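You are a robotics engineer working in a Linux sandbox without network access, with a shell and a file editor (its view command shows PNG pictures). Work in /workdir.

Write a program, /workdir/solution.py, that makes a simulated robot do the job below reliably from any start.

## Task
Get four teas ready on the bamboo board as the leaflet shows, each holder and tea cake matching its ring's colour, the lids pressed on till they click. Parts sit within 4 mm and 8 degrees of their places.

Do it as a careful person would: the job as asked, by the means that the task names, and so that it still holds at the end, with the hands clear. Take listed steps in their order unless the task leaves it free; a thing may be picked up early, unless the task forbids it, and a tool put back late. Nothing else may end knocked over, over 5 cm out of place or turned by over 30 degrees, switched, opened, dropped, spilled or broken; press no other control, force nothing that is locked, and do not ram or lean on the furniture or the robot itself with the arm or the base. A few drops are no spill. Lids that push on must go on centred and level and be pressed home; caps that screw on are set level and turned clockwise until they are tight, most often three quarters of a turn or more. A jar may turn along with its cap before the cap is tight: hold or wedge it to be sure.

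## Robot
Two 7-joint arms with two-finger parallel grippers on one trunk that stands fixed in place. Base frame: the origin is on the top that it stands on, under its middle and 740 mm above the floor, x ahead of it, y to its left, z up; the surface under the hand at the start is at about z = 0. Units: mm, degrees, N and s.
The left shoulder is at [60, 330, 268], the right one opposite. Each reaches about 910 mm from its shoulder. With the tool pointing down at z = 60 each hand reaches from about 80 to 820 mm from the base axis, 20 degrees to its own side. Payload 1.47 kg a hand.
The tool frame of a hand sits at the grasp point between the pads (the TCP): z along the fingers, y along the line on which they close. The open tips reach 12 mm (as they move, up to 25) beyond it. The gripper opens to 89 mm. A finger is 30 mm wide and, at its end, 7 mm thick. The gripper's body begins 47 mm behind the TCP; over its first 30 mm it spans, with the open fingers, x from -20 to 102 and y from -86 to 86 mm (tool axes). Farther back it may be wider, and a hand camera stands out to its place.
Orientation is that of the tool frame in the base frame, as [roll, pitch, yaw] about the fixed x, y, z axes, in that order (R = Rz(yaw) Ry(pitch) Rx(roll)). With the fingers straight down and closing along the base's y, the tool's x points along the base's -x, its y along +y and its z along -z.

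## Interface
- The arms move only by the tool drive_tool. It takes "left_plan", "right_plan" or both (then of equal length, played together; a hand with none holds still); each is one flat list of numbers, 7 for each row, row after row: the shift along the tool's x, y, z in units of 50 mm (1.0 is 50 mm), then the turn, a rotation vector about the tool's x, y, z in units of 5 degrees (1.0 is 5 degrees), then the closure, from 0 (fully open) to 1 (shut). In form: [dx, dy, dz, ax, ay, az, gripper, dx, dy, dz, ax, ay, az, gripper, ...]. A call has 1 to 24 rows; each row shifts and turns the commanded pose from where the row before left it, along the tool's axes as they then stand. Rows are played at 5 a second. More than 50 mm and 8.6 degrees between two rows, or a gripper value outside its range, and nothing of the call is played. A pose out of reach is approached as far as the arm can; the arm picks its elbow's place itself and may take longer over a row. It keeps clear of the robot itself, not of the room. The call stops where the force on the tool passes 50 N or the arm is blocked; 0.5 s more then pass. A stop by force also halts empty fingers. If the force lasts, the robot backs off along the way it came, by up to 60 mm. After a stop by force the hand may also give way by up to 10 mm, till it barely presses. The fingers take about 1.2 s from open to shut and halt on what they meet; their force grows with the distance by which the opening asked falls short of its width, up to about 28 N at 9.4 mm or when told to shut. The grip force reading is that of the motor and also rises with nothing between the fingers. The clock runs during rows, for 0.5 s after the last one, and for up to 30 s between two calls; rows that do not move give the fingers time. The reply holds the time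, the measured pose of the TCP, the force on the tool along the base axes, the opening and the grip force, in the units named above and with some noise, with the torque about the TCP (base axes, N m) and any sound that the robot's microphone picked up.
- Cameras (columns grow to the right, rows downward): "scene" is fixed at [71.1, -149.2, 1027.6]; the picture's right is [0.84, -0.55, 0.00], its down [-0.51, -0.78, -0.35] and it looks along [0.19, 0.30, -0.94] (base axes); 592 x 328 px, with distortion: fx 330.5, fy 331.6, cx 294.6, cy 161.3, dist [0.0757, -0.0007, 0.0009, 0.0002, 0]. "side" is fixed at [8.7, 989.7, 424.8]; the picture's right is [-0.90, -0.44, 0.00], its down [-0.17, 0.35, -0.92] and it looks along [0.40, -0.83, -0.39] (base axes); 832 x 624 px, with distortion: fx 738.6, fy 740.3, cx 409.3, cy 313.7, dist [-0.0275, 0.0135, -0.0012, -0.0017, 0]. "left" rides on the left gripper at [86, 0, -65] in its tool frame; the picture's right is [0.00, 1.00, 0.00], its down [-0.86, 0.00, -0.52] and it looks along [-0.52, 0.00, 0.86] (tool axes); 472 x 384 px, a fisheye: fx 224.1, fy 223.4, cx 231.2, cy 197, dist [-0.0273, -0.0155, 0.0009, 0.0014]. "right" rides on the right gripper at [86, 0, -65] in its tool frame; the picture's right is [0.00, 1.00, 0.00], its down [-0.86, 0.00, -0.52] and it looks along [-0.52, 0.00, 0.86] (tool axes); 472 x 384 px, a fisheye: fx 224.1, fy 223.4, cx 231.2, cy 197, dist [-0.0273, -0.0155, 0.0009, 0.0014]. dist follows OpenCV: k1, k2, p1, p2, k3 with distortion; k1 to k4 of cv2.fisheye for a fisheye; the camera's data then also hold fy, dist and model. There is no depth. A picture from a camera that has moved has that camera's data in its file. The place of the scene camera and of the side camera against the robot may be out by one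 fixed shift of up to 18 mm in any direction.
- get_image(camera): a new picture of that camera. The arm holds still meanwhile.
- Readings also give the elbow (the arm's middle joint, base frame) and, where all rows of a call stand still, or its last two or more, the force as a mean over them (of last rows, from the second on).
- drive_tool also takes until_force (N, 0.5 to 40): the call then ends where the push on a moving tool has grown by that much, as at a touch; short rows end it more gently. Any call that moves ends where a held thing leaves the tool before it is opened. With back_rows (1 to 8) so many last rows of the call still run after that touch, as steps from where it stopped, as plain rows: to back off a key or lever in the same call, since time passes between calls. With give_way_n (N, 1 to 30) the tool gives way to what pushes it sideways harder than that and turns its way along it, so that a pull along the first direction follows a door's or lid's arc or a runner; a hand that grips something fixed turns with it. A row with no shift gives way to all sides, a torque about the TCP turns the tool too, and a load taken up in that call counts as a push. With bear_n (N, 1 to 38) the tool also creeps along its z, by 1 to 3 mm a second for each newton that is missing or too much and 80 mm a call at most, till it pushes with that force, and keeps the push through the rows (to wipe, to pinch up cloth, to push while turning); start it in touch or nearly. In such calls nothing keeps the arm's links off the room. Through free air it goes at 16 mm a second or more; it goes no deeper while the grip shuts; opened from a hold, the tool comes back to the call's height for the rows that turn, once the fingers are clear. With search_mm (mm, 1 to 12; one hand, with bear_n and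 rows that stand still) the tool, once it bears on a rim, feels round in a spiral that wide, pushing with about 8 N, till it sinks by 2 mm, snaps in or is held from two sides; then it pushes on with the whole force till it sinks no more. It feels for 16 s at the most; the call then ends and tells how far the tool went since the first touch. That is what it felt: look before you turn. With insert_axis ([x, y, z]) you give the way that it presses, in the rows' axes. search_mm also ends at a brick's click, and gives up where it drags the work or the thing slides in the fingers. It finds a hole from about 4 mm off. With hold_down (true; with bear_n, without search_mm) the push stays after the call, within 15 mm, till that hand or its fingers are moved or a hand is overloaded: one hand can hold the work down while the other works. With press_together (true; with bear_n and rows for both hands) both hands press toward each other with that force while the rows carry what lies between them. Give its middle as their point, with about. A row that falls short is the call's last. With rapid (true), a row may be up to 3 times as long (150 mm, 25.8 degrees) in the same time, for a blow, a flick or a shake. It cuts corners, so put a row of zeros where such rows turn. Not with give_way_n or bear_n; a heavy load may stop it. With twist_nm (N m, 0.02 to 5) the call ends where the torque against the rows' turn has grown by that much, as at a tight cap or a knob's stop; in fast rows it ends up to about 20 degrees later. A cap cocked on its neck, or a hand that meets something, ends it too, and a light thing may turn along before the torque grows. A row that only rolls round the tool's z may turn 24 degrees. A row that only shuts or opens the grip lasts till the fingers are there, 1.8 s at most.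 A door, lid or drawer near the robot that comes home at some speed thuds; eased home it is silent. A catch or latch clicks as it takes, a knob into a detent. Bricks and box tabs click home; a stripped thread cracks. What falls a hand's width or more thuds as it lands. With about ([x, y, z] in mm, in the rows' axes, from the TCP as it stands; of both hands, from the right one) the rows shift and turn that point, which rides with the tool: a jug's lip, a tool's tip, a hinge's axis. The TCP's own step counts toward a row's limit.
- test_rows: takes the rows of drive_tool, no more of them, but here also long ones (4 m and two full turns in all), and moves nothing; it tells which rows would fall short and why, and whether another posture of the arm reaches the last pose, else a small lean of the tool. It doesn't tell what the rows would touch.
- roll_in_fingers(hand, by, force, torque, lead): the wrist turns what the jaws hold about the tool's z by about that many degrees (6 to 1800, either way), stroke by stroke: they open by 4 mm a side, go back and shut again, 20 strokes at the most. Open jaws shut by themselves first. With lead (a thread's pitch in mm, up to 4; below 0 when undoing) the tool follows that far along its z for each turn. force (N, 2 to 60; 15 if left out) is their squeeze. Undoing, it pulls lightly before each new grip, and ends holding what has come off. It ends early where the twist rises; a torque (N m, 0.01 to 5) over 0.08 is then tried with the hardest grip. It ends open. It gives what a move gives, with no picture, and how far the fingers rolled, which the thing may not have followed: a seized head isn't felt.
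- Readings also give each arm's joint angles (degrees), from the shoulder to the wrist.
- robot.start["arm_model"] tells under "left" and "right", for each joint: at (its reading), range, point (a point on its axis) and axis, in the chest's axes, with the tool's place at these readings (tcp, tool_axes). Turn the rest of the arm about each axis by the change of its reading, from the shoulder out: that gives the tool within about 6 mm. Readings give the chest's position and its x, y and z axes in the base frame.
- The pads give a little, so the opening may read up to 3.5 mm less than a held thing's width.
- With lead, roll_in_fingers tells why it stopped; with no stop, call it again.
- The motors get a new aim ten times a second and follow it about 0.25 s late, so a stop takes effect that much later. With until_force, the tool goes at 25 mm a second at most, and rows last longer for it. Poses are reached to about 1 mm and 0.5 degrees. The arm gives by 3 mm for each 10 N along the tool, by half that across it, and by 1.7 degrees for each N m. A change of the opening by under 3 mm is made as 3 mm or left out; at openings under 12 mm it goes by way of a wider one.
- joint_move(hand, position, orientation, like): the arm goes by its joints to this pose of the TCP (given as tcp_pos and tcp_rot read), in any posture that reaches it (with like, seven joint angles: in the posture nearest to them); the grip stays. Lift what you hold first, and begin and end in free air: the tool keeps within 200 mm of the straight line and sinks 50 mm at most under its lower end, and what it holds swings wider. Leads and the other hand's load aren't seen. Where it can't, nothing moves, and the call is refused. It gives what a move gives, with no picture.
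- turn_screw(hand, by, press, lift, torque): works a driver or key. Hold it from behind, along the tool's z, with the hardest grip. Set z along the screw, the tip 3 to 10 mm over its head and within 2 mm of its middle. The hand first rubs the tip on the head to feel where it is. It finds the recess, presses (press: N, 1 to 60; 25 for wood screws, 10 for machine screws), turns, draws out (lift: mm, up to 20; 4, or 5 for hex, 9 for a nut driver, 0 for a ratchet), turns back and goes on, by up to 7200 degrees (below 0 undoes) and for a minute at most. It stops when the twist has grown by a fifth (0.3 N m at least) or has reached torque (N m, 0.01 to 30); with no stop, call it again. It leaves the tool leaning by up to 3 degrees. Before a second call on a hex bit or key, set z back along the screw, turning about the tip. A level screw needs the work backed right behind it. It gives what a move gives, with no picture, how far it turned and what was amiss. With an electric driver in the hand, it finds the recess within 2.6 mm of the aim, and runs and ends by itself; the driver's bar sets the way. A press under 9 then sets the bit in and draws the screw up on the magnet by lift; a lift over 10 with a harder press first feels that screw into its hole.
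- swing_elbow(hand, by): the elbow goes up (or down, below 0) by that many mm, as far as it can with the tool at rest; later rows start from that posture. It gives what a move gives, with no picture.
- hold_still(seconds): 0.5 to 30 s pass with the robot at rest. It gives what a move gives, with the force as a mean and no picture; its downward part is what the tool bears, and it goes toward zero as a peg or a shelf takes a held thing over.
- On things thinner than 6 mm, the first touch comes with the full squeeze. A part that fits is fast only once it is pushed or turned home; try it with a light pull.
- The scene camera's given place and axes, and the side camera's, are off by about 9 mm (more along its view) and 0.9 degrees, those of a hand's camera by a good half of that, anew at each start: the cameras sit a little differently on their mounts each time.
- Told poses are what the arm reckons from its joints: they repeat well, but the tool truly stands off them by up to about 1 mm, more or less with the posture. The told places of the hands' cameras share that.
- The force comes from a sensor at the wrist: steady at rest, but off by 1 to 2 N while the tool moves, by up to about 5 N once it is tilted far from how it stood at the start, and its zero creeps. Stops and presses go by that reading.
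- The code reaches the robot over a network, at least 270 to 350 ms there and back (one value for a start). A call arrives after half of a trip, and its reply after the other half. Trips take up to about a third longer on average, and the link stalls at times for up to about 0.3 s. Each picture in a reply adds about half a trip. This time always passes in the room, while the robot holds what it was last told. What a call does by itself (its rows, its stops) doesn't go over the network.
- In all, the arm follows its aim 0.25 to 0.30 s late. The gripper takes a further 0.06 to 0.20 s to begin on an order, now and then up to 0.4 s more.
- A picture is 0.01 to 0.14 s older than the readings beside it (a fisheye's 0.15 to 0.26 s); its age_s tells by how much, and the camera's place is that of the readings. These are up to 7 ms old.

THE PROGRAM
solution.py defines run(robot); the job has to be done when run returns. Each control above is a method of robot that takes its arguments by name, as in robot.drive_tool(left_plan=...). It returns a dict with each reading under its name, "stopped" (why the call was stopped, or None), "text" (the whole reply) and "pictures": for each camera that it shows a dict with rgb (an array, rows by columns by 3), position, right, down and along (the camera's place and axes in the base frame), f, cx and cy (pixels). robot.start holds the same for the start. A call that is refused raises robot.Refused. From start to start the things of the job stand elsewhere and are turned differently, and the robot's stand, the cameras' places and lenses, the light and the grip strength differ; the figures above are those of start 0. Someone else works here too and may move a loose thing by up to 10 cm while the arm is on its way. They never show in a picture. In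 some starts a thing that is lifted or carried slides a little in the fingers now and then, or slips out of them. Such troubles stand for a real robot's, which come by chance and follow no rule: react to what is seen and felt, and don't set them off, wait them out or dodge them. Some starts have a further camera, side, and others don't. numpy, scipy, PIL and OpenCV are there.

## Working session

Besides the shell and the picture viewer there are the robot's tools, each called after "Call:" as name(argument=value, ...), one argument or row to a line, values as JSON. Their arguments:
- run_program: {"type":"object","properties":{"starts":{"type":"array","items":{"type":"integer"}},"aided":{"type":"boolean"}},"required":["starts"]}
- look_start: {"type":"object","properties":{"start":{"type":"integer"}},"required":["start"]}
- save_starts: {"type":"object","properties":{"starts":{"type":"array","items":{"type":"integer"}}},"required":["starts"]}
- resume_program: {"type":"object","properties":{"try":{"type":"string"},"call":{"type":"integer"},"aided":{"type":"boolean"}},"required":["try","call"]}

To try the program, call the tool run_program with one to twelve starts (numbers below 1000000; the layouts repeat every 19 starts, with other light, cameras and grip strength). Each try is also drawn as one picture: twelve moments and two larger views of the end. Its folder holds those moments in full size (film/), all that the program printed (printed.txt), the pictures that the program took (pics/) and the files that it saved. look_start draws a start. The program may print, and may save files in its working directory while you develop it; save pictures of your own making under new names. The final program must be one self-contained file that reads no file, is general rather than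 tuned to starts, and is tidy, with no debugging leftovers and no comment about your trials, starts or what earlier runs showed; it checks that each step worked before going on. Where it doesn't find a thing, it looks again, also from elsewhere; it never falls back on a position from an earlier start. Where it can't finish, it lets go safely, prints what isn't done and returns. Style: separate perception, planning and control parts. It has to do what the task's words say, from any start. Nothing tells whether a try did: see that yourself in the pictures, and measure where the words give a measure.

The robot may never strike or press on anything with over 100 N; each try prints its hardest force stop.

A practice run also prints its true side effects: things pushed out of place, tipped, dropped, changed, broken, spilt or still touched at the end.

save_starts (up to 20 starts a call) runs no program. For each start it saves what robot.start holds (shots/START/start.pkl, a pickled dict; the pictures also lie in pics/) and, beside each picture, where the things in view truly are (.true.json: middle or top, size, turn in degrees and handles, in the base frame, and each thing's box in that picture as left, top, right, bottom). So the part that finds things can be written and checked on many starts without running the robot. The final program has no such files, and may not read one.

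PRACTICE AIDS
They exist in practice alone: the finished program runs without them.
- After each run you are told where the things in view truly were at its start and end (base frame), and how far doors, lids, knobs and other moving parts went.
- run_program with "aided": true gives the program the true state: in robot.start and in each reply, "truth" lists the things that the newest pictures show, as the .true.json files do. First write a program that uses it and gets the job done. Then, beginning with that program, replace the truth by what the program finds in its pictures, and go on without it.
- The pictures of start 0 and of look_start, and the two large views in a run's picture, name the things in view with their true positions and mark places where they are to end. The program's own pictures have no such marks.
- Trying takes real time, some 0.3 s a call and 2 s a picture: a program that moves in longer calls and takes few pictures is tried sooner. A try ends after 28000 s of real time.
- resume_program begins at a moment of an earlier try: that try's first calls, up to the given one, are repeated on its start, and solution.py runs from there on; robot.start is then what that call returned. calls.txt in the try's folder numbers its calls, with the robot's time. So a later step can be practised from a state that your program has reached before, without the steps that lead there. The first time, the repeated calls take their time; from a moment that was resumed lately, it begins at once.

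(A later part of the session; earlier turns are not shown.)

```bash
cd /workdir && sed -n 1,420p src/b_perception.py
```

```text
# =================================================================================================
# Perception
# =================================================================================================

# Each colour stands out in one weighted sum of red, green and blue.
COLOUR_WEIGHTS = {'red': (0.9, -1.6, 0.7), 'green': (-1.0, 1.6, -0.6), 'blue': (-0.3, -0.7, 1.0),
                  'yellow': (-0.7, 1.8, -1.1)}
# Hue (direction of log(R/G), log(G/B)) with its spread, and the least saturation.
COLOUR_HUE = {'red': (0, 28, 0.35), 'green': (145, 30, 0.3), 'blue': (232, 30, 0.35),
              'yellow': (84, 13, 0.55)}
WHITE_SATURATION = 0.27
DAYLIGHT_CAST = np.array([-0.05, -0.07])
LEAST_EDGE = 0.035      # least change of a feature per pixel that counts as an edge
GOOD_MATCH = 0.55       # share of its outline that the picture has to bear out for a part to count
# Circles by which a part that stands on a tray is told, as (height, radius, weight).
TELLING_CIRCLES = {'cup': [(77, 34.5, 0.6), (77, 30.5, -0.4), (4, 22, 0.8)],
                   'holder': [(45.5, 31.2, 1)], 'lid': [(10, 36, 1)], 'cake': [(13, 13.2, 1)]}
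LYING_HEIGHT = {'holder': 24, 'cup': 30, 'cake': 12, 'lid': 10}    # of a fallen part's middle
SEARCH_RANGE = 300.0    # round the point under the camera
FIELD_OF_VIEW = 60.0    # from the optical axis


class View:
    """A hand camera's picture, with the pose of the camera and of the gripper that carries it."""

    def __init__(self, picture, tool, gap, correction):
        self.focal = np.array([picture['f'], picture['fy']])
        self.middle = np.array([picture['cx'], picture['cy']])
        self.distortion = np.array(picture['dist'])
        self.told_eye = tool.position + tool.axes @ CAMERA_AT
        self.told_axes = Rotation.from_matrix(
            np.array([picture['right'], picture['down'], picture['along']]).T).as_matrix()
        self.tool, self.boxes = tool, gripper_boxes(gap)
        self.correct(correction)

        rgb = cv2.GaussianBlur(picture['rgb'].astype(np.float32), (0, 0), 0.6)
        logs = np.log(cv2.GaussianBlur(rgb, (0, 0), 0.5) + 6)
        rgb /= cv2.GaussianBlur(rgb.mean(2), (0, 0), 10)[..., None] + 10
        self.chroma = -np.diff(logs) - np.float32(DAYLIGHT_CAST)
        self.features = {'white': rgb.min(2), 'bright': rgb.max(2)}
        for colour, weights in COLOUR_WEIGHTS.items():
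            self.features[colour] = rgb @ np.float32(weights)
            self.features[f'matt {colour}'] = logs @ np.float32(weights)

    def correct(self, correction):
        """Applies the camera's error of mounting: a shift and a turn in its own axes."""
        self.eye = self.told_eye + self.told_axes @ correction[:3]
        self.axes = self.told_axes @ turned(correction[3:])

    def project(self, points):
        """Pixels of points, and whether the picture holds them."""
        local = (points - self.eye) @ self.axes
        off_axis = np.maximum(np.hypot(local[..., 0], local[..., 1]), 1e-9)
        angle = np.arctan2(off_axis, local[..., 2])
        bent = angle * np.polyval([*self.distortion[::-1], 1], angle ** 2)
        pixels = local[..., :2] * (bent / off_axis)[..., None] * self.focal + self.middle
        size = np.array(self.chroma.shape[1::-1])
        inside = ((pixels > 3) & (pixels < size - 4)).all(-1) & (np.degrees(angle) < FIELD_OF_VIEW)
        return pixels, inside

    def sample(self, image, points):
        pixels = np.moveaxis(self.project(points)[0], -1, 0)[::-1]
        return map_coordinates(image, pixels, order=1, mode='nearest')

    def pixel_size(self, points):
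        return np.linalg.norm(points - self.eye, axis=-1) / self.focal[0]

    def shows(self, points, others=()):
        """Which points are in the picture and hidden neither by the gripper nor by other parts."""
        shown = self.project(points)[1]
        start = (self.eye - self.tool.position) @ self.tool.axes
        rays = (points - self.eye) @ self.tool.axes + 1e-9
        for low, high in self.boxes:
            a, b = (low - start) / rays, (high - start) / rays
            enter, leave = np.minimum(a, b).max(-1), np.maximum(a, b).min(-1)
            shown &= ~((enter < leave) & (enter < 1) & (leave > 0))
        for part in others:
            sight, length = unit(points - self.eye), np.linalg.norm(points - self.eye, axis=-1)
            nearest = sight @ (part.middle - self.eye)
            along = np.minimum(nearest[..., None] + np.arange(-50, 51, 2), length[..., None] - 2)
            shown &= ~part.contains(self.eye + along[..., None] * sight[..., None, :]).any(-1)
        return shown

    def has_colour(self, colour, points):
        x, y = (self.sample(self.chroma[..., i], points) for i in range(2))
        if colour == 'white':
            return np.hypot(x, y) < WHITE_SATURATION
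        hue, spread, least = COLOUR_HUE[colour]
        off_hue = wrap(np.degrees(np.arctan2(y, x)) - hue)
        return (np.hypot(x, y) > least) & (np.abs(off_hue) < spread)

    def edge_offsets(self, feature, points, normals, reach):
        """Where, within reach along each normal, the feature falls most steeply; nan if nowhere."""
        pixel = self.pixel_size(points)
        half = int(np.ceil(max(reach / np.median(pixel), 2.0) / 0.5)) + 3
        steps = 0.5 * np.arange(-half, half + 1) * pixel[:, None]
        across = points[:, None] + steps[..., None] * normals[:, None]
        profile = self.sample(self.features[feature], across)
        fall = -gaussian_filter1d(profile, 1.2, axis=1, order=1, mode='nearest') / 0.5
        before, here, after = fall[:, 2:-4], fall[:, 3:-3], fall[:, 4:-2]
        nearness = 1 - 0.5 * np.linspace(-1, 1, here.shape[1]) ** 2
        peaks = np.where((here >= before) & (here > after), here, 0)
        rows, best = np.arange(len(points)), (peaks * nearness).argmax(1)
        before, here, after = before[rows, best], here[rows, best], after[rows, best]
        fraction = 0.5 * (before - after) / np.minimum(before - 2 * here + after, -1e-9)
        offsets = steps[rows, best + 3] + fraction * 0.5 * pixel
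        return np.where(peaks[rows, best] > LEAST_EDGE, offsets, np.nan)


def robust_step(jacobian, offsets, scale, spread, drift):
    """Change of the unknowns that best explains the offsets, heeding few of those that misfit.

    Each unknown is drawn back to its first value, from which it has drifted, as its spread tells.
    """
    found = np.isfinite(offsets)
    jacobian, offsets = jacobian[found], offsets[found]
    stiffness = 1 / np.square(spread)
    step, weights = np.zeros(len(spread)), np.ones(len(offsets))
    for width in (4, 2, 1, 1, 1):
        weighted = jacobian.T * weights / scale ** 2
        step = np.linalg.solve(weighted @ jacobian + np.diag(stiffness),
                               weighted @ offsets - stiffness * drift)
        weights = 1 / (1 + ((offsets - jacobian @ step) / (width * scale)) ** 2) ** 2
    return step


def close_share(view, points, offsets):
    """Share of the points that have an edge right at them."""
    return float(np.mean(np.abs(offsets) < 0.5 + 0.7 * view.pixel_size(points)))


def in_work_area(points):
    x, y = points[..., 0], points[..., 1]
    return (x > -20) & (x < LEAFLET_X) & (np.abs(y) < 680) & (np.hypot(x, y) > 70)


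def circle_seeds(view, colours, circles, count, matt=False):
    """For each colour, the likeliest places of a thing that shows these level circles.

    A circle is (height, radius, weight); with a weight over 0 the colour falls outward across it.
    """
    cell, span = 2.0, min(1.4 * view.eye[2], SEARCH_RANGE) + 40
    ticks = np.arange(-span, span, cell)
    grid = np.stack(np.meshgrid(ticks, ticks, 0, indexing='ij'), -1)[:, :, 0]
    grid += at_height(view.eye, 0)
    ticks = cell * np.arange(-22, 23)
    spokes = np.stack(np.meshgrid(ticks, ticks, indexing='ij'), -1)
    scores = dict.fromkeys(colours, 0.0)
    for z, radius, weight in circles:
        shown = cv2.resize(np.uint8(view.shows(grid[::3, ::3] + z * UP)), grid.shape[:2])
        pixels = np.float32(view.project(grid + z * UP)[0])
        band = np.exp(-0.5 * ((np.linalg.norm(spokes, axis=-1) - radius) / 1.5) ** 2)
        kernel = -weight * unit(spokes) * (band / band.sum())[..., None]
        for colour in colours:
            flat = cv2.remap(view.features['matt ' * matt + colour], pixels, None, cv2.INTER_LINEAR)
            slope = np.stack(np.gradient(cv2.GaussianBlur(flat, (0, 0), 0.8)), -1)
            slope *= (shown / np.sqrt((slope ** 2).sum(-1) + 0.04 ** 2))[..., None]
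            for i in range(2):
                scores[colour] += cv2.filter2D(slope[..., i], -1, kernel[..., i],
                                               borderType=cv2.BORDER_CONSTANT)
    seeds = []
    for colour, score in scores.items():
        peaks = (score == maximum_filter(score, 7)) & (score > 0.2) & in_work_area(grid)
        seeds += [(colour, seed) for seed in grid[peaks][np.argsort(-score[peaks])[:count]]]
    return seeds


# ---- the board, and the hand cameras' mounting --------------------------------------------------

def ring_edges(view, board, reach, others=()):
    """Points on the rings' edges, their normals across the line of sight, and the offsets seen."""
    spokes = heading(np.arange(0, 360, 6.0))
    found = [(np.zeros((0, 3)), np.zeros((0, 3)), np.zeros(0))]
    for colour in RING_AT:
        for radius, outward in zip(RING_RADII, (-1, 1)):
            points = board.ring(colour) + radius * spokes
            normals = unit(np.cross(points - view.eye, np.cross(spokes, UP))) * outward
            normals *= np.sign((normals * spokes).sum(1) * outward)[:, None]
            shown = view.shows(points, others) & view.shows(points + 2 * normals, others)
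            if shown.any():
                points, normals = points[shown], normals[shown]
                found.append((points, normals, view.edge_offsets(colour, points, normals, reach)))
    return [np.concatenate(column) for column in zip(*found)]


def board_jacobian(board, points, normals):
    swing = np.radians(np.cross(UP, points - board.centre))
    return np.column_stack([normals[:, :2], (normals * swing).sum(1)])


def fit_board(view, board, others=(), reaches=(4, 2, 1.2), least=0.5):
    """The board's pose near a guess, or None if the picture does not bear it out."""
    for reach in reaches:
        points, normals, offsets = ring_edges(view, board, reach, others)
        if len(points) < 50:
            return None
        step = robust_step(board_jacobian(board, points, normals), offsets, reach / 4,
                           (10, 10, 5), 0)
        board = Board(board.centre + [step[0], step[1], 0], board.turn + step[2])
    points, _, offsets = ring_edges(view, board, 1.2, others)
    return board if close_share(view, points, offsets) >= least else None


def find_board(view, others=(), least=0.5):
    """Searches the whole picture for rings that lie as those of the board do."""
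    seeds = circle_seeds(view, RING_AT, [(BOARD_Z, RING_RADII[1], 1)], 3)
    guesses = []
    for first, a in seeds:
        for second, b in seeds:
            link = np.subtract(RING_AT[second], RING_AT[first])
            if first < second and abs(apart(a, b) - np.linalg.norm(link)) < 9:
                board = Board(np.zeros(3), wrap(azimuth(b - a) - azimuth(link)))
                middle = (a + b - board.ring(first) - board.ring(second)) / 2
                board.centre = at_height(middle, BOARD_Z)
                rings = {colour for colour, seed in seeds if apart(seed, board.ring(colour)) < 12}
                guesses.append((len(rings), board))
    for _, guess in sorted(guesses, key=lambda entry: -entry[0])[:5]:
        board = fit_board(view, guess, others, (6, 4, 2, 1.2), least)
        if board:
            return board
    return None


def calibrate(views, board):
    """The hand camera's error of mounting and the board's pose, from views of the empty board.

    Gives None for both if the views do not agree.
    """
    correction = np.zeros(6)
    boards = [fit_board(view, board, reaches=(14, 10, 6, 4, 3), least=0) for view in views]
    if None in boards:
        return None, None
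    for reach in (4, 3, 2, 1.5, 1.2, 1.2):
        rows, misfits = [], []
        for view, own in zip(views, boards):
            points, normals, offsets = ring_edges(view, own, reach)
            on_board = board.centre + (points - own.centre) @ turned((board.turn - own.turn) * UP).T
            swing = np.radians(np.cross(points - view.eye, normals))
            rows.append(np.hstack([-normals @ view.told_axes, -swing @ view.told_axes,
                                   board_jacobian(board, on_board, normals)]))
            misfits.append(offsets - (normals * (on_board - points)).sum(1))
        step = robust_step(np.vstack(rows), np.concatenate(misfits), reach / 3,
                           (3, 3, 6, 0.2, 0.2, 0.2, 50, 50, 50), np.r_[correction, 0, 0, 0])
        correction = correction + step[:6]
        board = Board(board.centre + [step[6], step[7], 0], board.turn + step[8])
        boards = [board] * len(views)
        for view in views:
            view.correct(correction)
    for view in views:
        points, _, offsets = ring_edges(view, board, 1.2)
        if close_share(view, points, offsets) < 0.6:
            return None, None
    return correction, board


# ---- the parts ----------------------------------------------------------------------------------

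def outline(part, eye):
    """Points of a part's outline as seen from the eye, with outward normals across the sight."""
    local_eye = part.to_local(eye)
    distance, facing = max(np.hypot(*local_eye[:2]), 1e-6), azimuth(local_eye)
    profile = PROFILE[part.kind]
    points, tangents = [], []
    spokes = heading(np.arange(0, 360, 5.0))
    for z, radius in profile:
        points.append(radius * spokes + z * UP)
        tangents.append(np.cross(UP, spokes))
    for (z0, r0), (z1, r1) in zip(profile, profile[1:]):
        grazing = (r0 + (r1 - r0) / (z1 - z0) * (local_eye[2] - z0)) / distance
        if abs(grazing) < 1 and z1 - z0 > 3:
            for spoke in heading(facing + np.degrees(np.arccos(grazing)) * np.array([-1, 1])):
                low, high = r0 * spoke + z0 * UP, r1 * spoke + z1 * UP
                points.append(np.linspace(low, high, int((z1 - z0) / 2.5) + 2)[1:-1])
                tangents.append(np.tile(high - low, (len(points[-1]), 1)))
    points = part.to_world(np.vstack(points))
    normals = unit(np.cross(points - eye, part.to_world(np.vstack(tangents)) - part.base))
    normals *= np.sign((normals * (points - part.middle)).sum(1))[:, None]
    free = beside_body(part, eye, points + 0.25 * normals)
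    return points[free], normals[free]


def beside_body(part, eye, points):
    """Which points are seen neither in front of the part's body nor behind it."""
    along_sight = np.arange(-90, 90, 1.0)[:, None] * unit(points - eye)[:, None]
    return ~part.contains(points[:, None] + along_sight).any(1)


def handle_outline(part, eye):
    line = part.to_world(HANDLE)
    across = unit(np.cross(line - eye, np.gradient(line, axis=0)))
    normals = np.vstack([across, -across])
    points = np.vstack([line, line]) + HANDLE_RADIUS * normals
    passing = np.cross(line - eye, unit(points + 0.7 * normals - eye)[:, None])
    free = np.linalg.norm(passing, axis=-1).min(1) > HANDLE_RADIUS
    free &= beside_body(part, eye, points + normals)
    return points[free], normals[free]


def contours(part, eye):
    """Lines across which a feature falls, as (feature, points, normals).

    Of a holder that is not close by only the rim counts: its glossy wall mirrors the table. The
    skirt of a lid that lies on the table is mostly in shadow, so its edge is left out.
    """
    def rim(radius, outward):
        spokes = heading(np.arange(0, 360, 5.0))
        points = part.to_world(radius * spokes + RIM[part.kind][0] * UP)
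        normals = unit(np.cross(points - eye, part.to_world(np.cross(UP, spokes)) - part.base))
        return points, normals * outward * np.sign((normals @ part.frame * spokes).sum(1))[:, None]

    close = np.linalg.norm(part.base - eye) < 165
    if part.kind == 'holder' and not close and not part.fallen:
        lines = [(part.colour, *rim(RIM['holder'][2], 1))]
    elif part.kind == 'lid' and part.base[2] < 30 and not part.fallen:
        points, normals = outline(replace(part, kind='lid without skirt'), eye)
        plain = normals[:, 2] > (-0.25 if close else -1)
        lines = [('white', points[plain], normals[plain])]
    else:
        lines = [(part.feature, *outline(part, eye))]
    if part.kind in RIM and part.to_local(eye)[2] > part.height + 20 * part.fallen:
        lines.append(('bright', *rim(RIM[part.kind][1], -1)))
    return lines


def part_edges(view, part, reach, others):
    """The part's edges in view, as ring_edges gives them, and the share of them that is in view."""
    lines = contours(part, view.eye)
    found = [(np.zeros((0, 3)), np.zeros((0, 3)), np.zeros(0))]
    for feature, points, normals in lines:
        shown = view.shows(points + normals, others) & view.shows(points - normals, others)
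        if shown.any():
            points, normals = points[shown], normals[shown]
            found.append((points, normals, view.edge_offsets(feature, points, normals, reach)))
    points, normals, offsets = [np.concatenate(column) for column in zip(*found)]
    return points, normals, offsets, len(points) / sum(len(line[1]) for line in lines)


def match_of(view, part, others, least_shown):
    """Share of the part's outline that the picture bears out; 0 if it shows too little of it."""
    points, _, offsets, shown = part_edges(view, part, 1.5, others)
    inside = points + 5 * unit(part.on_axis(0.6 * part.height) - points)
    if shown < least_shown or view.has_colour(part.colour, inside).mean() <= 0.25:
        return 0.0
    return close_share(view, points, offsets)


def fit_part(views, guess, others=(), reaches=(5, 3, 1.5), shifts=None, turns=(), least_shown=0.3):
    """Moves a guess onto the edges in the pictures; its match tells how well they bear it out.

    shifts and turns list the ways in which it may move, each a vector as long as is likely.
    """
    shifts = np.array([(10, 0, 0), (0, 10, 0)] if shifts is None else shifts, float)
    turns = np.array(turns, float).reshape(-1, 3)
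    part = replace(guess, match=0.0, seen_from=views[-1].eye)
    drift = np.zeros(len(shifts) + len(turns))
    for reach in reaches:
        *edges, shown = zip(*(part_edges(view, part, reach, others) for view in views))
        if max(shown) < least_shown:
            return part
        points, normals, offsets = map(np.concatenate, edges)
        pivot = part.on_axis(0.8 * part.height)
        swing = np.radians(np.cross(points - pivot, normals))
        step = robust_step(np.hstack([normals @ shifts.T, swing @ turns.T]), offsets,
                           max(reach / 4, 0.4), np.ones(len(drift)), drift)
        drift += step
        rotation = turned(step[len(shifts):] @ turns)
        part.base = pivot + rotation @ (part.base - pivot) + step[:len(shifts)] @ shifts
        part.frame = rotation @ part.frame
    part.match = np.mean([match_of(view, part, others, least_shown) for view in views])
    return part


def with_turn(view, part, others=(), within=180):
    """The part, turned about its axis so that a holder's handle lies as in the picture."""
    if part.kind != 'holder':
        return part
    angles = np.arange(-within, within, 2.0)
    spin = Rotation.from_rotvec(angles[:, None] * UP, degrees=True).as_matrix()
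    points = part.to_world(np.einsum('aij,pj->api', spin, HANDLE[::2]))
    sideways = (heading(angles + 90) @ part.frame.T)[:, None]

    def colour(offset):
        return view.sample(view.features[part.colour], points + offset * sideways)

    contrast = np.minimum(colour(-1) - colour(-7), colour(1) - colour(7))
    score = (np.clip(contrast, -0.2, 1.0) * view.shows(points, [part, *others])).sum(1)
    seen = replace(part, frame=part.frame @ spin[gaussian_filter1d(score, 1, mode='wrap').argmax()])
    for reach in (4, 2.5, 1.5):
        points, normals = handle_outline(seen, view.eye)
        shown = view.shows(points, others)
        if shown.sum() < 6:
            return replace(part, handle_seen=False)
        points, normals = points[shown], normals[shown]
        offsets = view.edge_offsets(part.colour, points, normals, reach)
        swing = np.radians(np.cross(points - seen.base, normals)) @ seen.frame[:, 2:]
        seen.frame = seen.frame @ turned(robust_step(swing, offsets, reach / 4, [5], 0) * UP)
    seen.handle_seen = close_share(view, points, offsets) >= 0.5
    return seen if seen.handle_seen else replace(part, handle_seen=False)


def level_under(view, part, board):
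    """Height of what a part stands on: its seat, the board, a grey tray or the wooden table."""
    if board.covers(part.base):
        sunk = min(apart(part.base, board.ring(colour)) for colour in RING_AT) < 9
        return SEAT_Z[part.kind] if sunk else BOARD_Z
    around = at_height(part.base, TRAY_Z) + (part.radius + 5) * heading(np.arange(0, 360, 10.0))
    around = around[view.shows(around, [part])]
    warmth = view.sample(view.chroma.sum(2), around)
    return TABLE_Z if np.sum(warmth > 0.35) > 0.7 * len(around) else TRAY_Z


def fit_standing(view, guess, board, others):
    """An upright part near the guess, at the level of what it stands on."""
    part = fit_part([view], guess, others)
    if part.match > 0.3:
        level = level_under(view, part, board)
        if level != part.base[2]:
            part = fit_part([view], part.at_level(level), others)
```

```bash
cd /workdir && sed -n 420,670p src/b_perception.py
```

```text
            part = fit_part([view], part.at_level(level), others)
    return part


def fit_close(view, part, others):
    """A part that was seen from above, from close by: the two sights tell tray from table."""
    levels = (TABLE_Z, TRAY_Z) if part.base[2] <= TRAY_Z else (part.base[2],)
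    fits = [(guess, fit_part([view], guess, others, least_shown=0.2))
            for guess in map(part.at_level, levels)]
    guess, seen = min(fits, key=lambda fit: apart(fit[0].base, fit[1].base) - 3 * fit[1].match
                      + 0.2 * abs(fit[0].base[2] - part.base[2]))
    there = seen.match > 0.35 and apart(seen.base, guess.base) < 4
    return with_turn(view, seen, within=20) if there else None


def overlap(a, b):
    return apart(a.base, b.base) < a.radius + b.radius - 10


def find_parts(view, board, known):
    """The upright parts in the picture, other than those that are known already."""
    found = []
    for kind, circles in TELLING_CIRCLES.items():
        colours, count = (RING_AT, 3) if kind in ('holder', 'cake') else (['white'], 8)
        z, radius, _ = circles[0]
        for colour, seed in circle_seeds(view, colours, circles, count, matt=kind == 'cake'):
            part, others = Part(kind, colour, at_height(seed, TRAY_Z)), known + found
            inside = at_height(seed, z) + (radius - 5) * heading(np.arange(0, 360, 15.0))
            if view.has_colour(colour, inside).mean() < 0.2 or any(overlap(part, p) for p in others):
                continue
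            part = fit_standing(view, part, board, others)
            if part.match > (0.8 if kind == 'lid' else GOOD_MATCH):
                part = with_turn(view, part, others)
                may_be_ring = kind == 'holder' and not part.handle_seen and board.covers(part.base)
                if not may_be_ring:
                    found.append(part)
    return found


def fallen_guesses(view, model, board, known, count=8):
    """The likeliest poses of a fallen part, from its silhouettes at all slants and turns."""
    step = model.radius / 8
    ticks = np.arange(-SEARCH_RANGE, SEARCH_RANGE, step)
    grid = np.stack(np.meshgrid(ticks, ticks, 0, indexing='ij'), -1)[:, :, 0]
    grid += at_height(view.eye, LYING_HEIGHT[model.kind])
    grid[..., 2] += np.where(board.covers(grid), BOARD_Z, TRAY_Z)
    tried = in_work_area(grid) & (unit(view.eye - grid)[..., 2] > 0.6)
    tried[tried] = view.has_colour(model.colour, grid[tried])
    tried[tried] = view.shows(grid[tried])
    if not tried.any():
        return []

    sights = unit(grid[tried] - view.eye)
    sideways = unit(np.cross(sights, (1, 0, 0)))
    fan = heading(np.arange(0, 360, 10.0))
    spokes = fan[:, :2] @ np.stack([sideways, np.cross(sights, sideways)], 1)
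    radii = step * np.arange(1, 15)[:, None]
    points = np.float32(grid[tried][:, None, None] + radii * spokes[:, :, None])
    profile = view.sample(view.features[model.feature], points)
    fall = profile[..., :-2] - profile[..., 2:]
    fall = np.fft.rfft(fall / np.hypot(fall, 0.25), axis=1)

    slants, scores = (0, 30, 50, 70, 90), []
    for slant in slants:
        part = model.tipped((0, slant, 0))
        beside = beside_body(part, 1e4 * UP, part.middle + (radii * fan[:, None]).reshape(-1, 3))
        edge = np.diff(beside.reshape(len(fan), -1)).astype(float)
        edge = np.fft.rfft(edge[:, 1:] + edge[:, :-1], axis=0)
        scores.append(np.fft.irfft((fall * edge.conj()).sum(2), axis=1))
    scores = np.hstack(scores)
    best = np.zeros(tried.shape)
    best[tried] = scores.max(1)
    peaks = np.flatnonzero((best == maximum_filter(best, 5))[tried])
    guesses = []
    for i in peaks[np.argsort(-best[tried][peaks])]:
        slant, turn = divmod(scores[i].argmax(), len(fan))
        middle = grid[tried][i]
        if len(guesses) < 2 * count and not any(is_at(part, middle, view.eye) for part in known):
            across, along = np.sin(np.radians(slants[slant])), np.cos(np.radians(slants[slant]))
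            guesses += [model.lying(middle, across * spokes[i, turn] + sign * along * sights[i])
                        for sign in (-1, 1)]
    return guesses


def is_at(part, point, eye):
    return np.linalg.norm(np.cross(unit(point - eye), part.middle - eye)) < 0.4 * part.radius


def fit_fallen(views, guesses, board, known):
    """The best fit to the pictures that one of the guesses leads to, free to shift and to tilt."""
    def fitted(guess, reaches):
        others = [part for part in known if apart(part.middle, guess.middle) < 140]
        return fit_part(views, guess, others, reaches, 15 * np.eye(3), 25 * guess.frame.T[:2])

    def merit(part):
        rests_on = (SEAT_Z['holder'], BOARD_Z) if board.covers(part.middle, 15) else (0, TRAY_Z)
        sunk, afloat = rests_on[0] - part.lowest, part.lowest - rests_on[1]
        return part.match - np.clip(sunk - 3, 0, 50) / 30 - np.clip(afloat - 3, 0, 10) / 60

    fits = sorted((fitted(guess, guess.radius / np.array([4, 4, 8])) for guess in guesses), key=merit)
    return max((fitted(fit, (4, 3, 2, 1.5)) for fit in fits[-6:]), key=merit, default=None)


def all_ways_up(part):
    return [part] + [part.lying(part.middle, turned(tilt * hinge) @ UP)
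                     for tilt, count in ((0, 1), (40, 6), (80, 10), (125, 8), (180, 1))
                     for hinge in heading(np.arange(count) * 360 / count)]


def fit_held(view, hold):
    """How a part lies in the fingers now, given how it lay; None if the picture does not tell.

    Parts slide mostly along the fingers. The tall ones may also rock between the pads.
    """
    x, y, z = view.tool.axes.T
    turns = {'cup': (1.5 * x, 2 * y), 'holder': (0.3 * x, 1.5 * y)}.get(hold.kind, ())
    best = before = fit_part([view], view.tool.carrying(hold), reaches=(), least_shown=0.2)
    for slide in (0, 4, -4, 8, -8):
        guess = replace(before, base=before.base + slide * z)
        part = fit_part([view], guess, shifts=(0.3 * x, 0.5 * y, 3 * z), turns=turns, least_shown=0.2)
        if part.match > best.match + 0.15:
            best = part
        if best.match > 0.7:
            break
    if best.match < 0.45:
        return None
    ends = [np.array([part.base, part.on_axis(part.height)]) - view.eye for part in (before, best)]
    if np.linalg.norm(np.cross(unit(ends[0]), ends[1]), axis=1).max() < 1.3:
        best = replace(before, match=best.match)    # no slide shows across the line of sight
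    return view.tool.hold_of(with_turn(view, best, within=20))


class Scene:
    """What is known to stand where."""

    def __init__(self):
        self.board = None
        self.loose = []
        self.placed = {}    # by kind and ring

    def parts(self, *but):
        return [part for part in self.loose + list(self.placed.values()) if part not in but]

    def stack(self, ring):
        return [self.placed[kind, ring] for kind in STEPS if (kind, ring) in self.placed]

    def missing(self):
        return [(kind, ring) for kind in STEPS for ring in RING_AT
                if (kind, ring) not in self.placed]

    def update(self, view):
        """Finds the loose parts in a picture and forgets those that are plainly gone."""
        for part in list(self.loose):
            others = self.parts(part)
            if apart(part.base, view.eye) > 260 or part_edges(view, part, 1.5, others)[3] < 0.7:
                continue
            seen = fit_standing(view, part, self.board, others)
            if seen.match < 0.35:
                self.loose.remove(part)
            elif seen.match > GOOD_MATCH and (seen.seen_over < 1.1 * part.seen_over
                                              or apart(seen.base, part.base) > 3):
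                self.loose[self.loose.index(part)] = with_turn(view, seen, others)
        self.loose += find_parts(view, self.board, self.parts())

    def again(self, part):
        """The present entry of a loose part; None if it has gone from its place."""
        same = [p for p in self.loose if str(p) == str(part) and apart(p.base, part.base) < 8]
        return same[0] if same else None

    def supply(self, kind, ring):
        """The loose parts that would do for a ring; of a coloured kind, only the surest one."""
        parts = [p for p in self.loose if p.kind == kind and p.colour in (ring, 'white')]
        parts.sort(key=lambda part: part.seen_over / 1000 - part.match)
        lacking = sum(key[0] == kind for key in self.missing())
        return parts[:1 if kind in ('holder', 'cake') else lacking]

    def accounts_for(self, kind):
        """Whether a loose part is known for each ring that lacks one of that kind."""
        rings = [ring for lacking, ring in self.missing() if lacking == kind]
        return len({part for ring in rings for part in self.supply(kind, ring)}) >= len(rings)

    def seat(self, part, ring, turn):
        """The part as it is to stand at the ring, on what is there already."""
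        middle = self.board.ring(ring)
        if part.kind in RESTS_ON:
            below = self.placed[RESTS_ON[part.kind], ring].base
            middle = (middle + below) / 2 if part.kind == 'cup' else below
        return replace(part, base=at_height(middle, SEAT_Z[part.kind]), frame=turned(turn * UP))

    def best_middle(self, ring):
        """Where the cup has to stand for it and its cake to be nearest to their places."""
        holder, cup, cake = self.stack(ring)[:3]
        return (2 * self.board.ring(ring) + holder.base + cup.base - cake.base) / 3

    def move_cup(self, ring, middle):
        """Notes that a cup now stands there, with all that is in it and on it."""
        shift = at_height(middle - self.placed['cup', ring].base, 0)
        for part in self.stack(ring)[1:]:
            part.base = part.base + shift

    def misfit(self, kind, ring):
        """How far a placed part is from its place, as a share of what the task allows."""
        part = self.placed[kind, ring]
        shift = apart(part.base, self.board.ring(ring))
        if kind in RESTS_ON:
            shift = max(shift, apart(part.base, self.placed[RESTS_ON[kind], ring].base))
        skew = abs(wrap(part.turn - self.board.turn)) if kind == 'holder' else 0
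        return max(shift / ALLOWED_SHIFT, skew / ALLOWED_TURN)

    def avoidable_misfit(self, kind, ring):
        """As much of that as moving this part could mend; a lid is moved with its cup."""
        part = self.placed[kind, ring]
        if kind == 'holder':
            return self.misfit(kind, ring)
        best = self.best_middle(ring) if kind == 'lid' else self.seat(part, ring, 0).base
        return apart(part.base, best) / ALLOWED_SHIFT

    def refit_board(self, view, hiding=()):
        board = fit_board(view, self.board, self.parts() + list(hiding), least=0.4)
        if board:
            self.move_board(board)
        return board is not None

    def move_board(self, board):
        spin = turned((board.turn - self.board.turn) * UP)
        for part in self.placed.values():
            part.base = board.centre + spin @ (part.base - self.board.centre)
            part.frame = spin @ part.frame
        self.board = board

    def refit_placed(self, view, kind, ring, hiding=()):
        """Measures a placed part anew; tells whether it was found in its place."""
        part = self.placed[kind, ring]
        others = self.parts(*self.stack(ring)) + list(hiding)
        if kind == 'cup':
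            others.append(self.placed['holder', ring])
        seen = fit_part([view], part, others, reaches=(8, 5, 3, 1.5))
        if seen.match > 0.5:
            if kind in ('cup', 'lid'):
                self.move_cup(ring, seen.base)
            self.placed[kind, ring] = with_turn(view, seen, others)
        return seen.match > 0.5

    def unplace(self, kind, ring):
        """Forgets that a part is in its place, and all that was on it."""
        for above in STEPS[STEPS.index(kind):]:
            self.placed.pop((above, ring), None)
```

```bash
cd /workdir && cat src/d_planning.py src/e_control.py
```

```text
# =================================================================================================
# Planning
# =================================================================================================

WRIST_LIMIT = 158.0     # how far the camera's side may turn from pointing away from the shoulder
ELBOW_ROOM = 195.0      # nearer to its shoulder than this, a hand only moves straight in and out
TRAVEL_Z = 150.0        # an empty hand at this height clears everything that stands on the table


def wrist_angle(shoulder, pose):
    return wrap(pose.turn - azimuth(pose.position - shoulder))


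def route(shoulder, start, goal, height, wrist=None):
    """Way points up to the height, round the shoulder and down, never winding up the wrist."""
    def kept_off(point):
        radius = apart(point, shoulder)
        return point + max(ELBOW_ROOM - radius, 0) * heading(azimuth(point - shoulder))

    leave, arrive = (pose.at_height(max(height, pose.position[2])) for pose in (start, goal))
    a, b = kept_off(leave.position), kept_off(arrive.position)
    first, last = wrist_angle(shoulder, start), wrist_angle(shoulder, goal)
    if wrist is not None:
        first = wrist + wrap(first - wrist)
    count = int(max(np.linalg.norm(b - a) / 130, abs(last - first) / 60)) + 1
    across = []
    for t in np.linspace(0, 1, count + 1):
        position = kept_off(a + t * (b - a))
        turn = azimuth(position - shoulder) + first + t * (last - first)
        across.append(Pose.of(position, turn, start.lean + t * (goal.lean - start.lean)))
    return [leave, *across, arrive, goal]


@dataclass
class Grip:
    """How a kind of part is handled."""
    wide: float         # opening on the way down
    shut: float         # opening that is asked for, to hold it
    width: float        # opening when it is held
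    contact: float      # height on the part at which the pads bear
    overlap: float      # how far the tips reach below that
    most_lean: int
    aside: float        # how far the hand keeps back from the seat while the camera measures it
    entry: float        # height over the release at which it is still clear of what takes it
    drop: float = 0.0   # height over the seat at which it is let go
    off_axis: float = 0.0   # of a part that is pinched by its wall: where, and how steep that is
    slope: float = 0.0


GRIP = {
    'holder': Grip(wide=78, shut=54, width=60, contact=40, overlap=17, most_lean=30, aside=0,
                   entry=18),
    'cup': Grip(wide=24, shut=0, width=6, contact=62, overlap=9, most_lean=10, aside=40,
                entry=46, off_axis=28.1, slope=11),     # a squeeze across it would crush it
    'cake': Grip(wide=44, shut=22, width=26.5, contact=8, overlap=5, most_lean=10, aside=75,
                 entry=30, drop=48),     # the fingers fit no deeper into the cup
    'lid': Grip(wide=62, shut=46, width=52.4, contact=14, overlap=6, most_lean=10, aside=75,
                entry=12),
}


@dataclass
class Transfer:
    part: Part
    ring: str
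    grasp: Pose
    turn: float     # of the part when it is in place

    def resembles(self, other):
        return (np.linalg.norm(self.grasp.lean - other.grasp.lean) < 5
                and abs(wrap(self.grasp.turn - other.grasp.turn)) < 25)

    def aimed_at(self, part):
        return replace(self, part=part, grasp=grasp_pose(part, self.grasp.turn, self.grasp.lean))


def reach_in(part):
    """How far the finger tips reach below the top of a part."""
    grip = GRIP[part.kind]
    return part.height - grip.contact + grip.overlap


def grasp_leans(kind):
    grip = GRIP[kind]
    return [(roll, pitch, 0) for roll in {grip.slope, -grip.slope}
            for pitch in range(-grip.most_lean, grip.most_lean + 1, 10)]


def grasp_pose(part, turn, lean):
    grip = GRIP[part.kind]
    to_wall = grip.off_axis * np.sign(lean[0]) * heading(turn - 90)
    pose = Pose.of(part.on_axis(grip.contact) + to_wall, turn, lean)
    overlap = grip.overlap - 15 * np.tan(np.radians(abs(lean[1])))
    return pose.shifted((overlap - tip_reach(grip.width)) * pose.axes[:, 2])


def hold_after_grip(transfer, tool):
    """How the part will lie in the tool frame, once the fingers have drawn it to their middle."""
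    hold, planned = tool.hold_of(transfer.part), transfer.grasp.hold_of(transfer.part)
    hold.base[1] = planned.base[1]
    return planned if GRIP[hold.kind].off_axis else hold


def pose_for(hold, place):
    """The tool's pose that brings a held part to a place."""
    axes = place.frame @ hold.frame.T
    return Pose(place.base - axes @ hold.base, axes)


def release_pose(hold, seat):
    if hold.kind == 'cake':     # the fingers go straight into the cup, however the cake lies
        upright = Pose.of(seat.base, pose_for(hold, seat).turn)
        seat = replace(seat, frame=upright.axes @ hold.frame)
    return pose_for(hold, seat).shifted(GRIP[hold.kind].drop * UP)


def carry_height(hold):
    """Height of the tool at which a held part passes over the cups."""
    return max(TRAVEL_Z, 100 + hold.base[2])


def beside(pose, kind, z):
    """The pose at height z from which the camera looks down on the place under the given one."""
    return pose.at_height(z).shifted(-GRIP[kind].aside * heading(pose.turn))


def column(middle, radius, top):
    """Points on the wall and the top of an upright cylinder."""
    spokes = heading(np.linspace(0, 360, int(radius) + 6, endpoint=False))
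    rings = [(radius, z) for z in np.arange(top, 0, -8.0)] + [(radius / 2, top)]
    return np.vstack([at_height(middle, z) + r * spokes for r, z in rings])


def handle_points(part):
    return part.to_world(np.vstack([HANDLE + (dx, dy, 2) for dx in (-3, 3) for dy in (-4, 4)]))


def obstacle_points(parts, board):
    """Points on all that a hand must keep clear of: parts, board, leaflet, mast and pedestals."""
    points = [column(part.base, part.radius, part.base[2] + part.height) for part in parts]
    points += [handle_points(part) for part in parts if part.kind == 'holder']
    points += [column(pedestal, 50, 270) for pedestal in PEDESTALS]
    points += [column((0, 0), 35, 330), column((0, 0), 58, 110), column((55, 0), 32, 110)]
    y, z = np.meshgrid(board.centre[1] + np.arange(-260, 261, 12.0), np.arange(0, 280, 12.0))
    points.append(np.stack([LEAFLET_X + LEAFLET_SLOPE * z, y, z], -1).reshape(-1, 3))
    corners = BOARD_HALF * [(1, 1), (1, -1), (-1, -1), (-1, 1), (1, 1)]
    corners = board.centre + corners @ heading(np.array([board.turn, board.turn + 90]))
    points += [np.linspace(a, b, 32) for a, b in zip(corners, corners[1:])]
    return np.vstack(points)


def clearance(pose, gap, obstacles):
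    boxes = np.concatenate([gripper_boxes(gap), CAMERA_AND_WRIST])[:, :, None]
    local = (obstacles - pose.position) @ pose.axes
    local = local[(np.abs(local - (30, 0, -110)) < (100, 110, 170)).all(1)]
    outside = np.maximum(boxes[:, 0] - local, local - boxes[:, 1]).clip(0)
    return np.sqrt((outside ** 2).sum(-1).min(initial=400))


def awkwardness(shoulder, pose, gaps, obstacles):
    """What speaks against a pose: a wound wrist, little room, a folded arm; inf if it won't do."""
    wrist = abs(wrist_angle(shoulder, pose))
    if wrist > WRIST_LIMIT:
        return np.inf
    room = min(clearance(pose, gap, obstacles) for gap in gaps)
    folded = max(182 - apart(pose.position - 150 * pose.axes[:, 2], shoulder), 0)
    return (wrist / 150) ** 4 + 6 / min(room, 15) + folded / 8 if room > 2.5 else np.inf


def obstacles_round(scene, part):
    points = obstacle_points(scene.parts(part), scene.board)
    return np.vstack([points, handle_points(part)]) if part.kind == 'holder' else points


def transfers(scene, part, ring, shoulder):
    """Ways for one arm to take a part and set it in its place, the best first."""
    grip, options = GRIP[part.kind], []
    at_source = obstacles_round(scene, part)
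    at_seat = obstacle_points(scene.parts(part, *scene.stack(ring)), scene.board)
    inward = azimuth(scene.board.centre - scene.board.ring(ring))

    def trouble_at_seat(grasp, turn):
        hold = grasp.hold_of(part)
        release = release_pose(hold, scene.seat(part, ring, turn))
        look = beside(release, part.kind, carry_height(hold))
        return (awkwardness(shoulder, release, [grip.wide], at_seat)
                + awkwardness(shoulder, look, [grip.width], at_seat)
                + (part.kind == 'lid') * abs(wrap(release.turn - inward)) / 60)

    turns = np.arange(0, 360, 10.0)
    for lean in grasp_leans(part.kind):
        grasps = [grasp_pose(part, turn, lean) for turn in turns]
        if part.kind != 'holder':
            troubles = [trouble_at_seat(grasps[0], part.turn + spin) for spin in turns]
        for grasp in grasps:
            cost = awkwardness(shoulder, grasp, (grip.wide, grip.width), at_source)
            cost += abs(lean[1]) / 7
            if np.isinf(cost):
                continue
            if part.kind == 'holder':
                turn = scene.board.turn
                cost += trouble_at_seat(grasp, turn)
            else:
                turn = part.turn + turns[np.argmin(troubles)] - grasp.turn
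                cost += min(troubles)
            options.append((cost, Transfer(part, ring, grasp, turn)))
    return [option for cost, option in sorted(options, key=lambda o: o[0]) if np.isfinite(cost)]


def revised(scene, transfer):
    """The same plan for the part as it is seen now; None if that plan no longer does."""
    part = scene.again(transfer.part)
    if part is None or abs(wrap(part.turn - transfer.part.turn)) > 8:
        return None
    transfer = transfer.aimed_at(part)
    room = clearance(transfer.grasp, GRIP[part.kind].wide, obstacles_round(scene, part))
    return transfer if room > 1.5 else None


def way_on(shoulder, scene, transfer):
    """Way points from the grasp to the place."""
    hold = transfer.grasp.hold_of(transfer.part)
    release = release_pose(hold, scene.seat(transfer.part, transfer.ring, transfer.turn))
    height = carry_height(hold)
    look = beside(release, hold.kind, height)
    return route(shoulder, transfer.grasp, look, height) + [release.at_height(height), release]


def centring_stroke(cake, cup, ring):
    """The two points to which a cake is dragged, for it and its cup to end in the ring's middle.

    The cup comes along till it has used up its play; only then does the cake slide in it.
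    """
    way, off = unit(at_height(cup - cake, 0)), at_height(cup - ring, 0)
    room = np.sqrt(max(CUP_PLAY ** 2 - np.cross(off, way)[2] ** 2, 0)) - off @ way
    return cup + max(room, 0) * way, ring


# =================================================================================================
# Control
# =================================================================================================

OPEN = 89.0
ROW_SHIFT, ROW_TURN = 50.0, 5.0     # units of a row
MOST_ROWS = 24
LEAST_GRIP = 1.2
LOW_ELBOW = 520.0
PARKED_JOINTS = [-45, 0, 0, 120, 0, 60, 45]     # all far from their ends


class Setback(Exception):
    """A step did not work out; the job looks round and tries again."""


class Arm:
    """One arm with its gripper and camera."""

    def __init__(self, robot, name):
        self.robot, self.name = robot, name
        self.reply = robot.start
        self.shoulder = at_height(robot.start['arm_model'][name]['point'][0], 0)
        self.side = 1 if name == 'left' else -1
        self.aim, self.gap_asked = self.pose, OPEN
        self.correction = np.zeros(6)
        self.heard = ''

    def reading(self, name):
        return np.array(self.reply[f'{self.name}_{name}'], float)

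    @property
    def pose(self):
        axes = Rotation.from_euler('xyz', self.reading('tcp_rot'), degrees=True).as_matrix()
        return Pose(self.reading('tcp_pos'), axes)

    @property
    def gap(self):
        return float(self.reading('finger_gap'))

    @property
    def force(self):
        return self.reading('contact_force')

    @property
    def holds(self):
        """Whether the fingers bear on something."""
        return self.gap > 2.5 and self.reading('finger_force') > LEAST_GRIP

    def look(self):
        picture = self.robot.get_image(camera=self.name)['pictures'][self.name]
        return View(picture, self.pose, self.gap, self.correction)

    def route_to(self, goal, height=TRAVEL_Z):
        wrist = self.side * self.reading('joint angles')[6]
        return route(self.shoulder, self.aim, goal, height, wrist)

    def rows(self, way, gap, shift=45.0, turn=8.0):
        """Rows that lead from the present aim through the way points."""
        rows, here = [], self.aim
        for pose in way:
            move, spin = pose.position - here.position, rotation_vector(here.axes.T @ pose.axes)
            size = max(np.linalg.norm(move) / shift, np.linalg.norm(spin) / turn)
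            count = int(np.ceil(size - 1e-6))
            for i in range(count):
                axes = here.axes @ turned(spin * i / count)
                rows.append([*(move @ axes / count / ROW_SHIFT), *(spin / count / ROW_TURN),
                             1 - gap / OPEN])
            here = pose
        return rows

    def rest(self, count=3):
        return [[0.0] * 6 + [1 - self.gap_asked / OPEN]] * count

    def plan_of(self, rows):
        return {f'{self.name}_plan': [float(number) for row in rows for number in row]}

    def reaches(self, way, gap=OPEN):
        rows = self.rows(way, gap, shift=400, turn=120) or self.rest()
        return 'every row is in reach' in self.robot.test_rows(**self.plan_of(rows))['text']

    def can_go(self, goal):
        return (abs(wrist_angle(self.shoulder, goal)) <= WRIST_LIMIT
                and self.reaches(self.route_to(goal), self.gap_asked))

    def play(self, rows, **options):
        """Plays the rows; gives the reason if they were stopped."""
        for first in range(0, len(rows), MOST_ROWS):
            self.reply = self.robot.drive_tool(**self.plan_of(rows[first:first + MOST_ROWS]),
                                               **options)
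            self.heard += str(self.reply.get('heard') or '')
            if self.reply['stopped']:
                self.aim = self.pose
                return self.reply['stopped']
        return None

    def follow(self, way, pace=45.0, within=3.0):
        """Goes through the way points and works off the error that is left at the last."""
        stopped = self.play(self.rows(way, self.gap_asked, pace) + self.rest())
        if stopped:
            raise Setback(f'the {self.name} arm stopped: {stopped}')
        self.aim = goal = way[-1]
        for _ in range(3):
            error = goal.position - self.pose.position
            skew = rotation_vector(self.pose.axes.T @ goal.axes)
            if np.linalg.norm(error) > 15 or np.linalg.norm(skew) > 5:
                self.aim = self.pose
                raise Setback(f'the {self.name} arm fell short')
            if np.linalg.norm(error * (1, 1, 0.5)) < within and np.abs(skew).max() < within / 2:
                break
            shift, spin = 0.7 * error @ goal.axes / ROW_SHIFT, 0.7 * skew / ROW_TURN
            self.play([[*shift, *spin, 1 - self.gap_asked / OPEN]] + self.rest())

    def raise_elbow(self):
        """Work close to the shoulder swings the elbow down, which cuts short the arm's reach."""
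        if self.reading('elbow')[2] < LOW_ELBOW and 20 < abs(self.reading('joint angles')[2]) < 160:
            self.reply = self.robot.swing_elbow(hand=self.name, by=400)

    def go(self, goal, height=TRAVEL_Z, pace=45.0, within=3.0):
        self.raise_elbow()
        self.follow(self.route_to(goal, height), pace, within)

    def park(self):
        """Goes out to the side, where the upper arm stands upright and can be unwound."""
        self.go(Pose.of((380, 650 * self.side, 260), 90 * self.side))
        if abs(self.reading('joint angles')[2]) > 30:
            self.reply = self.robot.joint_move(
                hand=self.name, position=self.reading('tcp_pos').tolist(),
                orientation=self.reading('tcp_rot').tolist(), like=PARKED_JOINTS)
            self.aim = self.pose

    def rise_to(self, z, pace=25.0):
        """Goes straight up, gently at first."""
        start = self.aim.position[2]
        if z > start + 15:
            self.follow([self.aim.at_height(start + 15)], pace=8)
        if z > start:
            self.follow([self.aim.at_height(z)], pace)

    def feel_to(self, goal, force, pace=5.0):
        """Moves toward the goal till the push grows by the force; tells whether it did."""
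        touched = self.play(self.rows([goal], self.gap_asked, pace), until_force=force)
        if not touched:
            self.aim = goal
        return bool(touched)

    def grip(self, gap):
        self.gap_asked = gap
        for _ in range(3):
            if not self.play(self.rest()):
                break

    def nudge(self, shift):
        goal = self.aim.shifted(shift)
        if not self.play(self.rows([goal], self.gap_asked) + self.rest()):
            self.aim = goal
```

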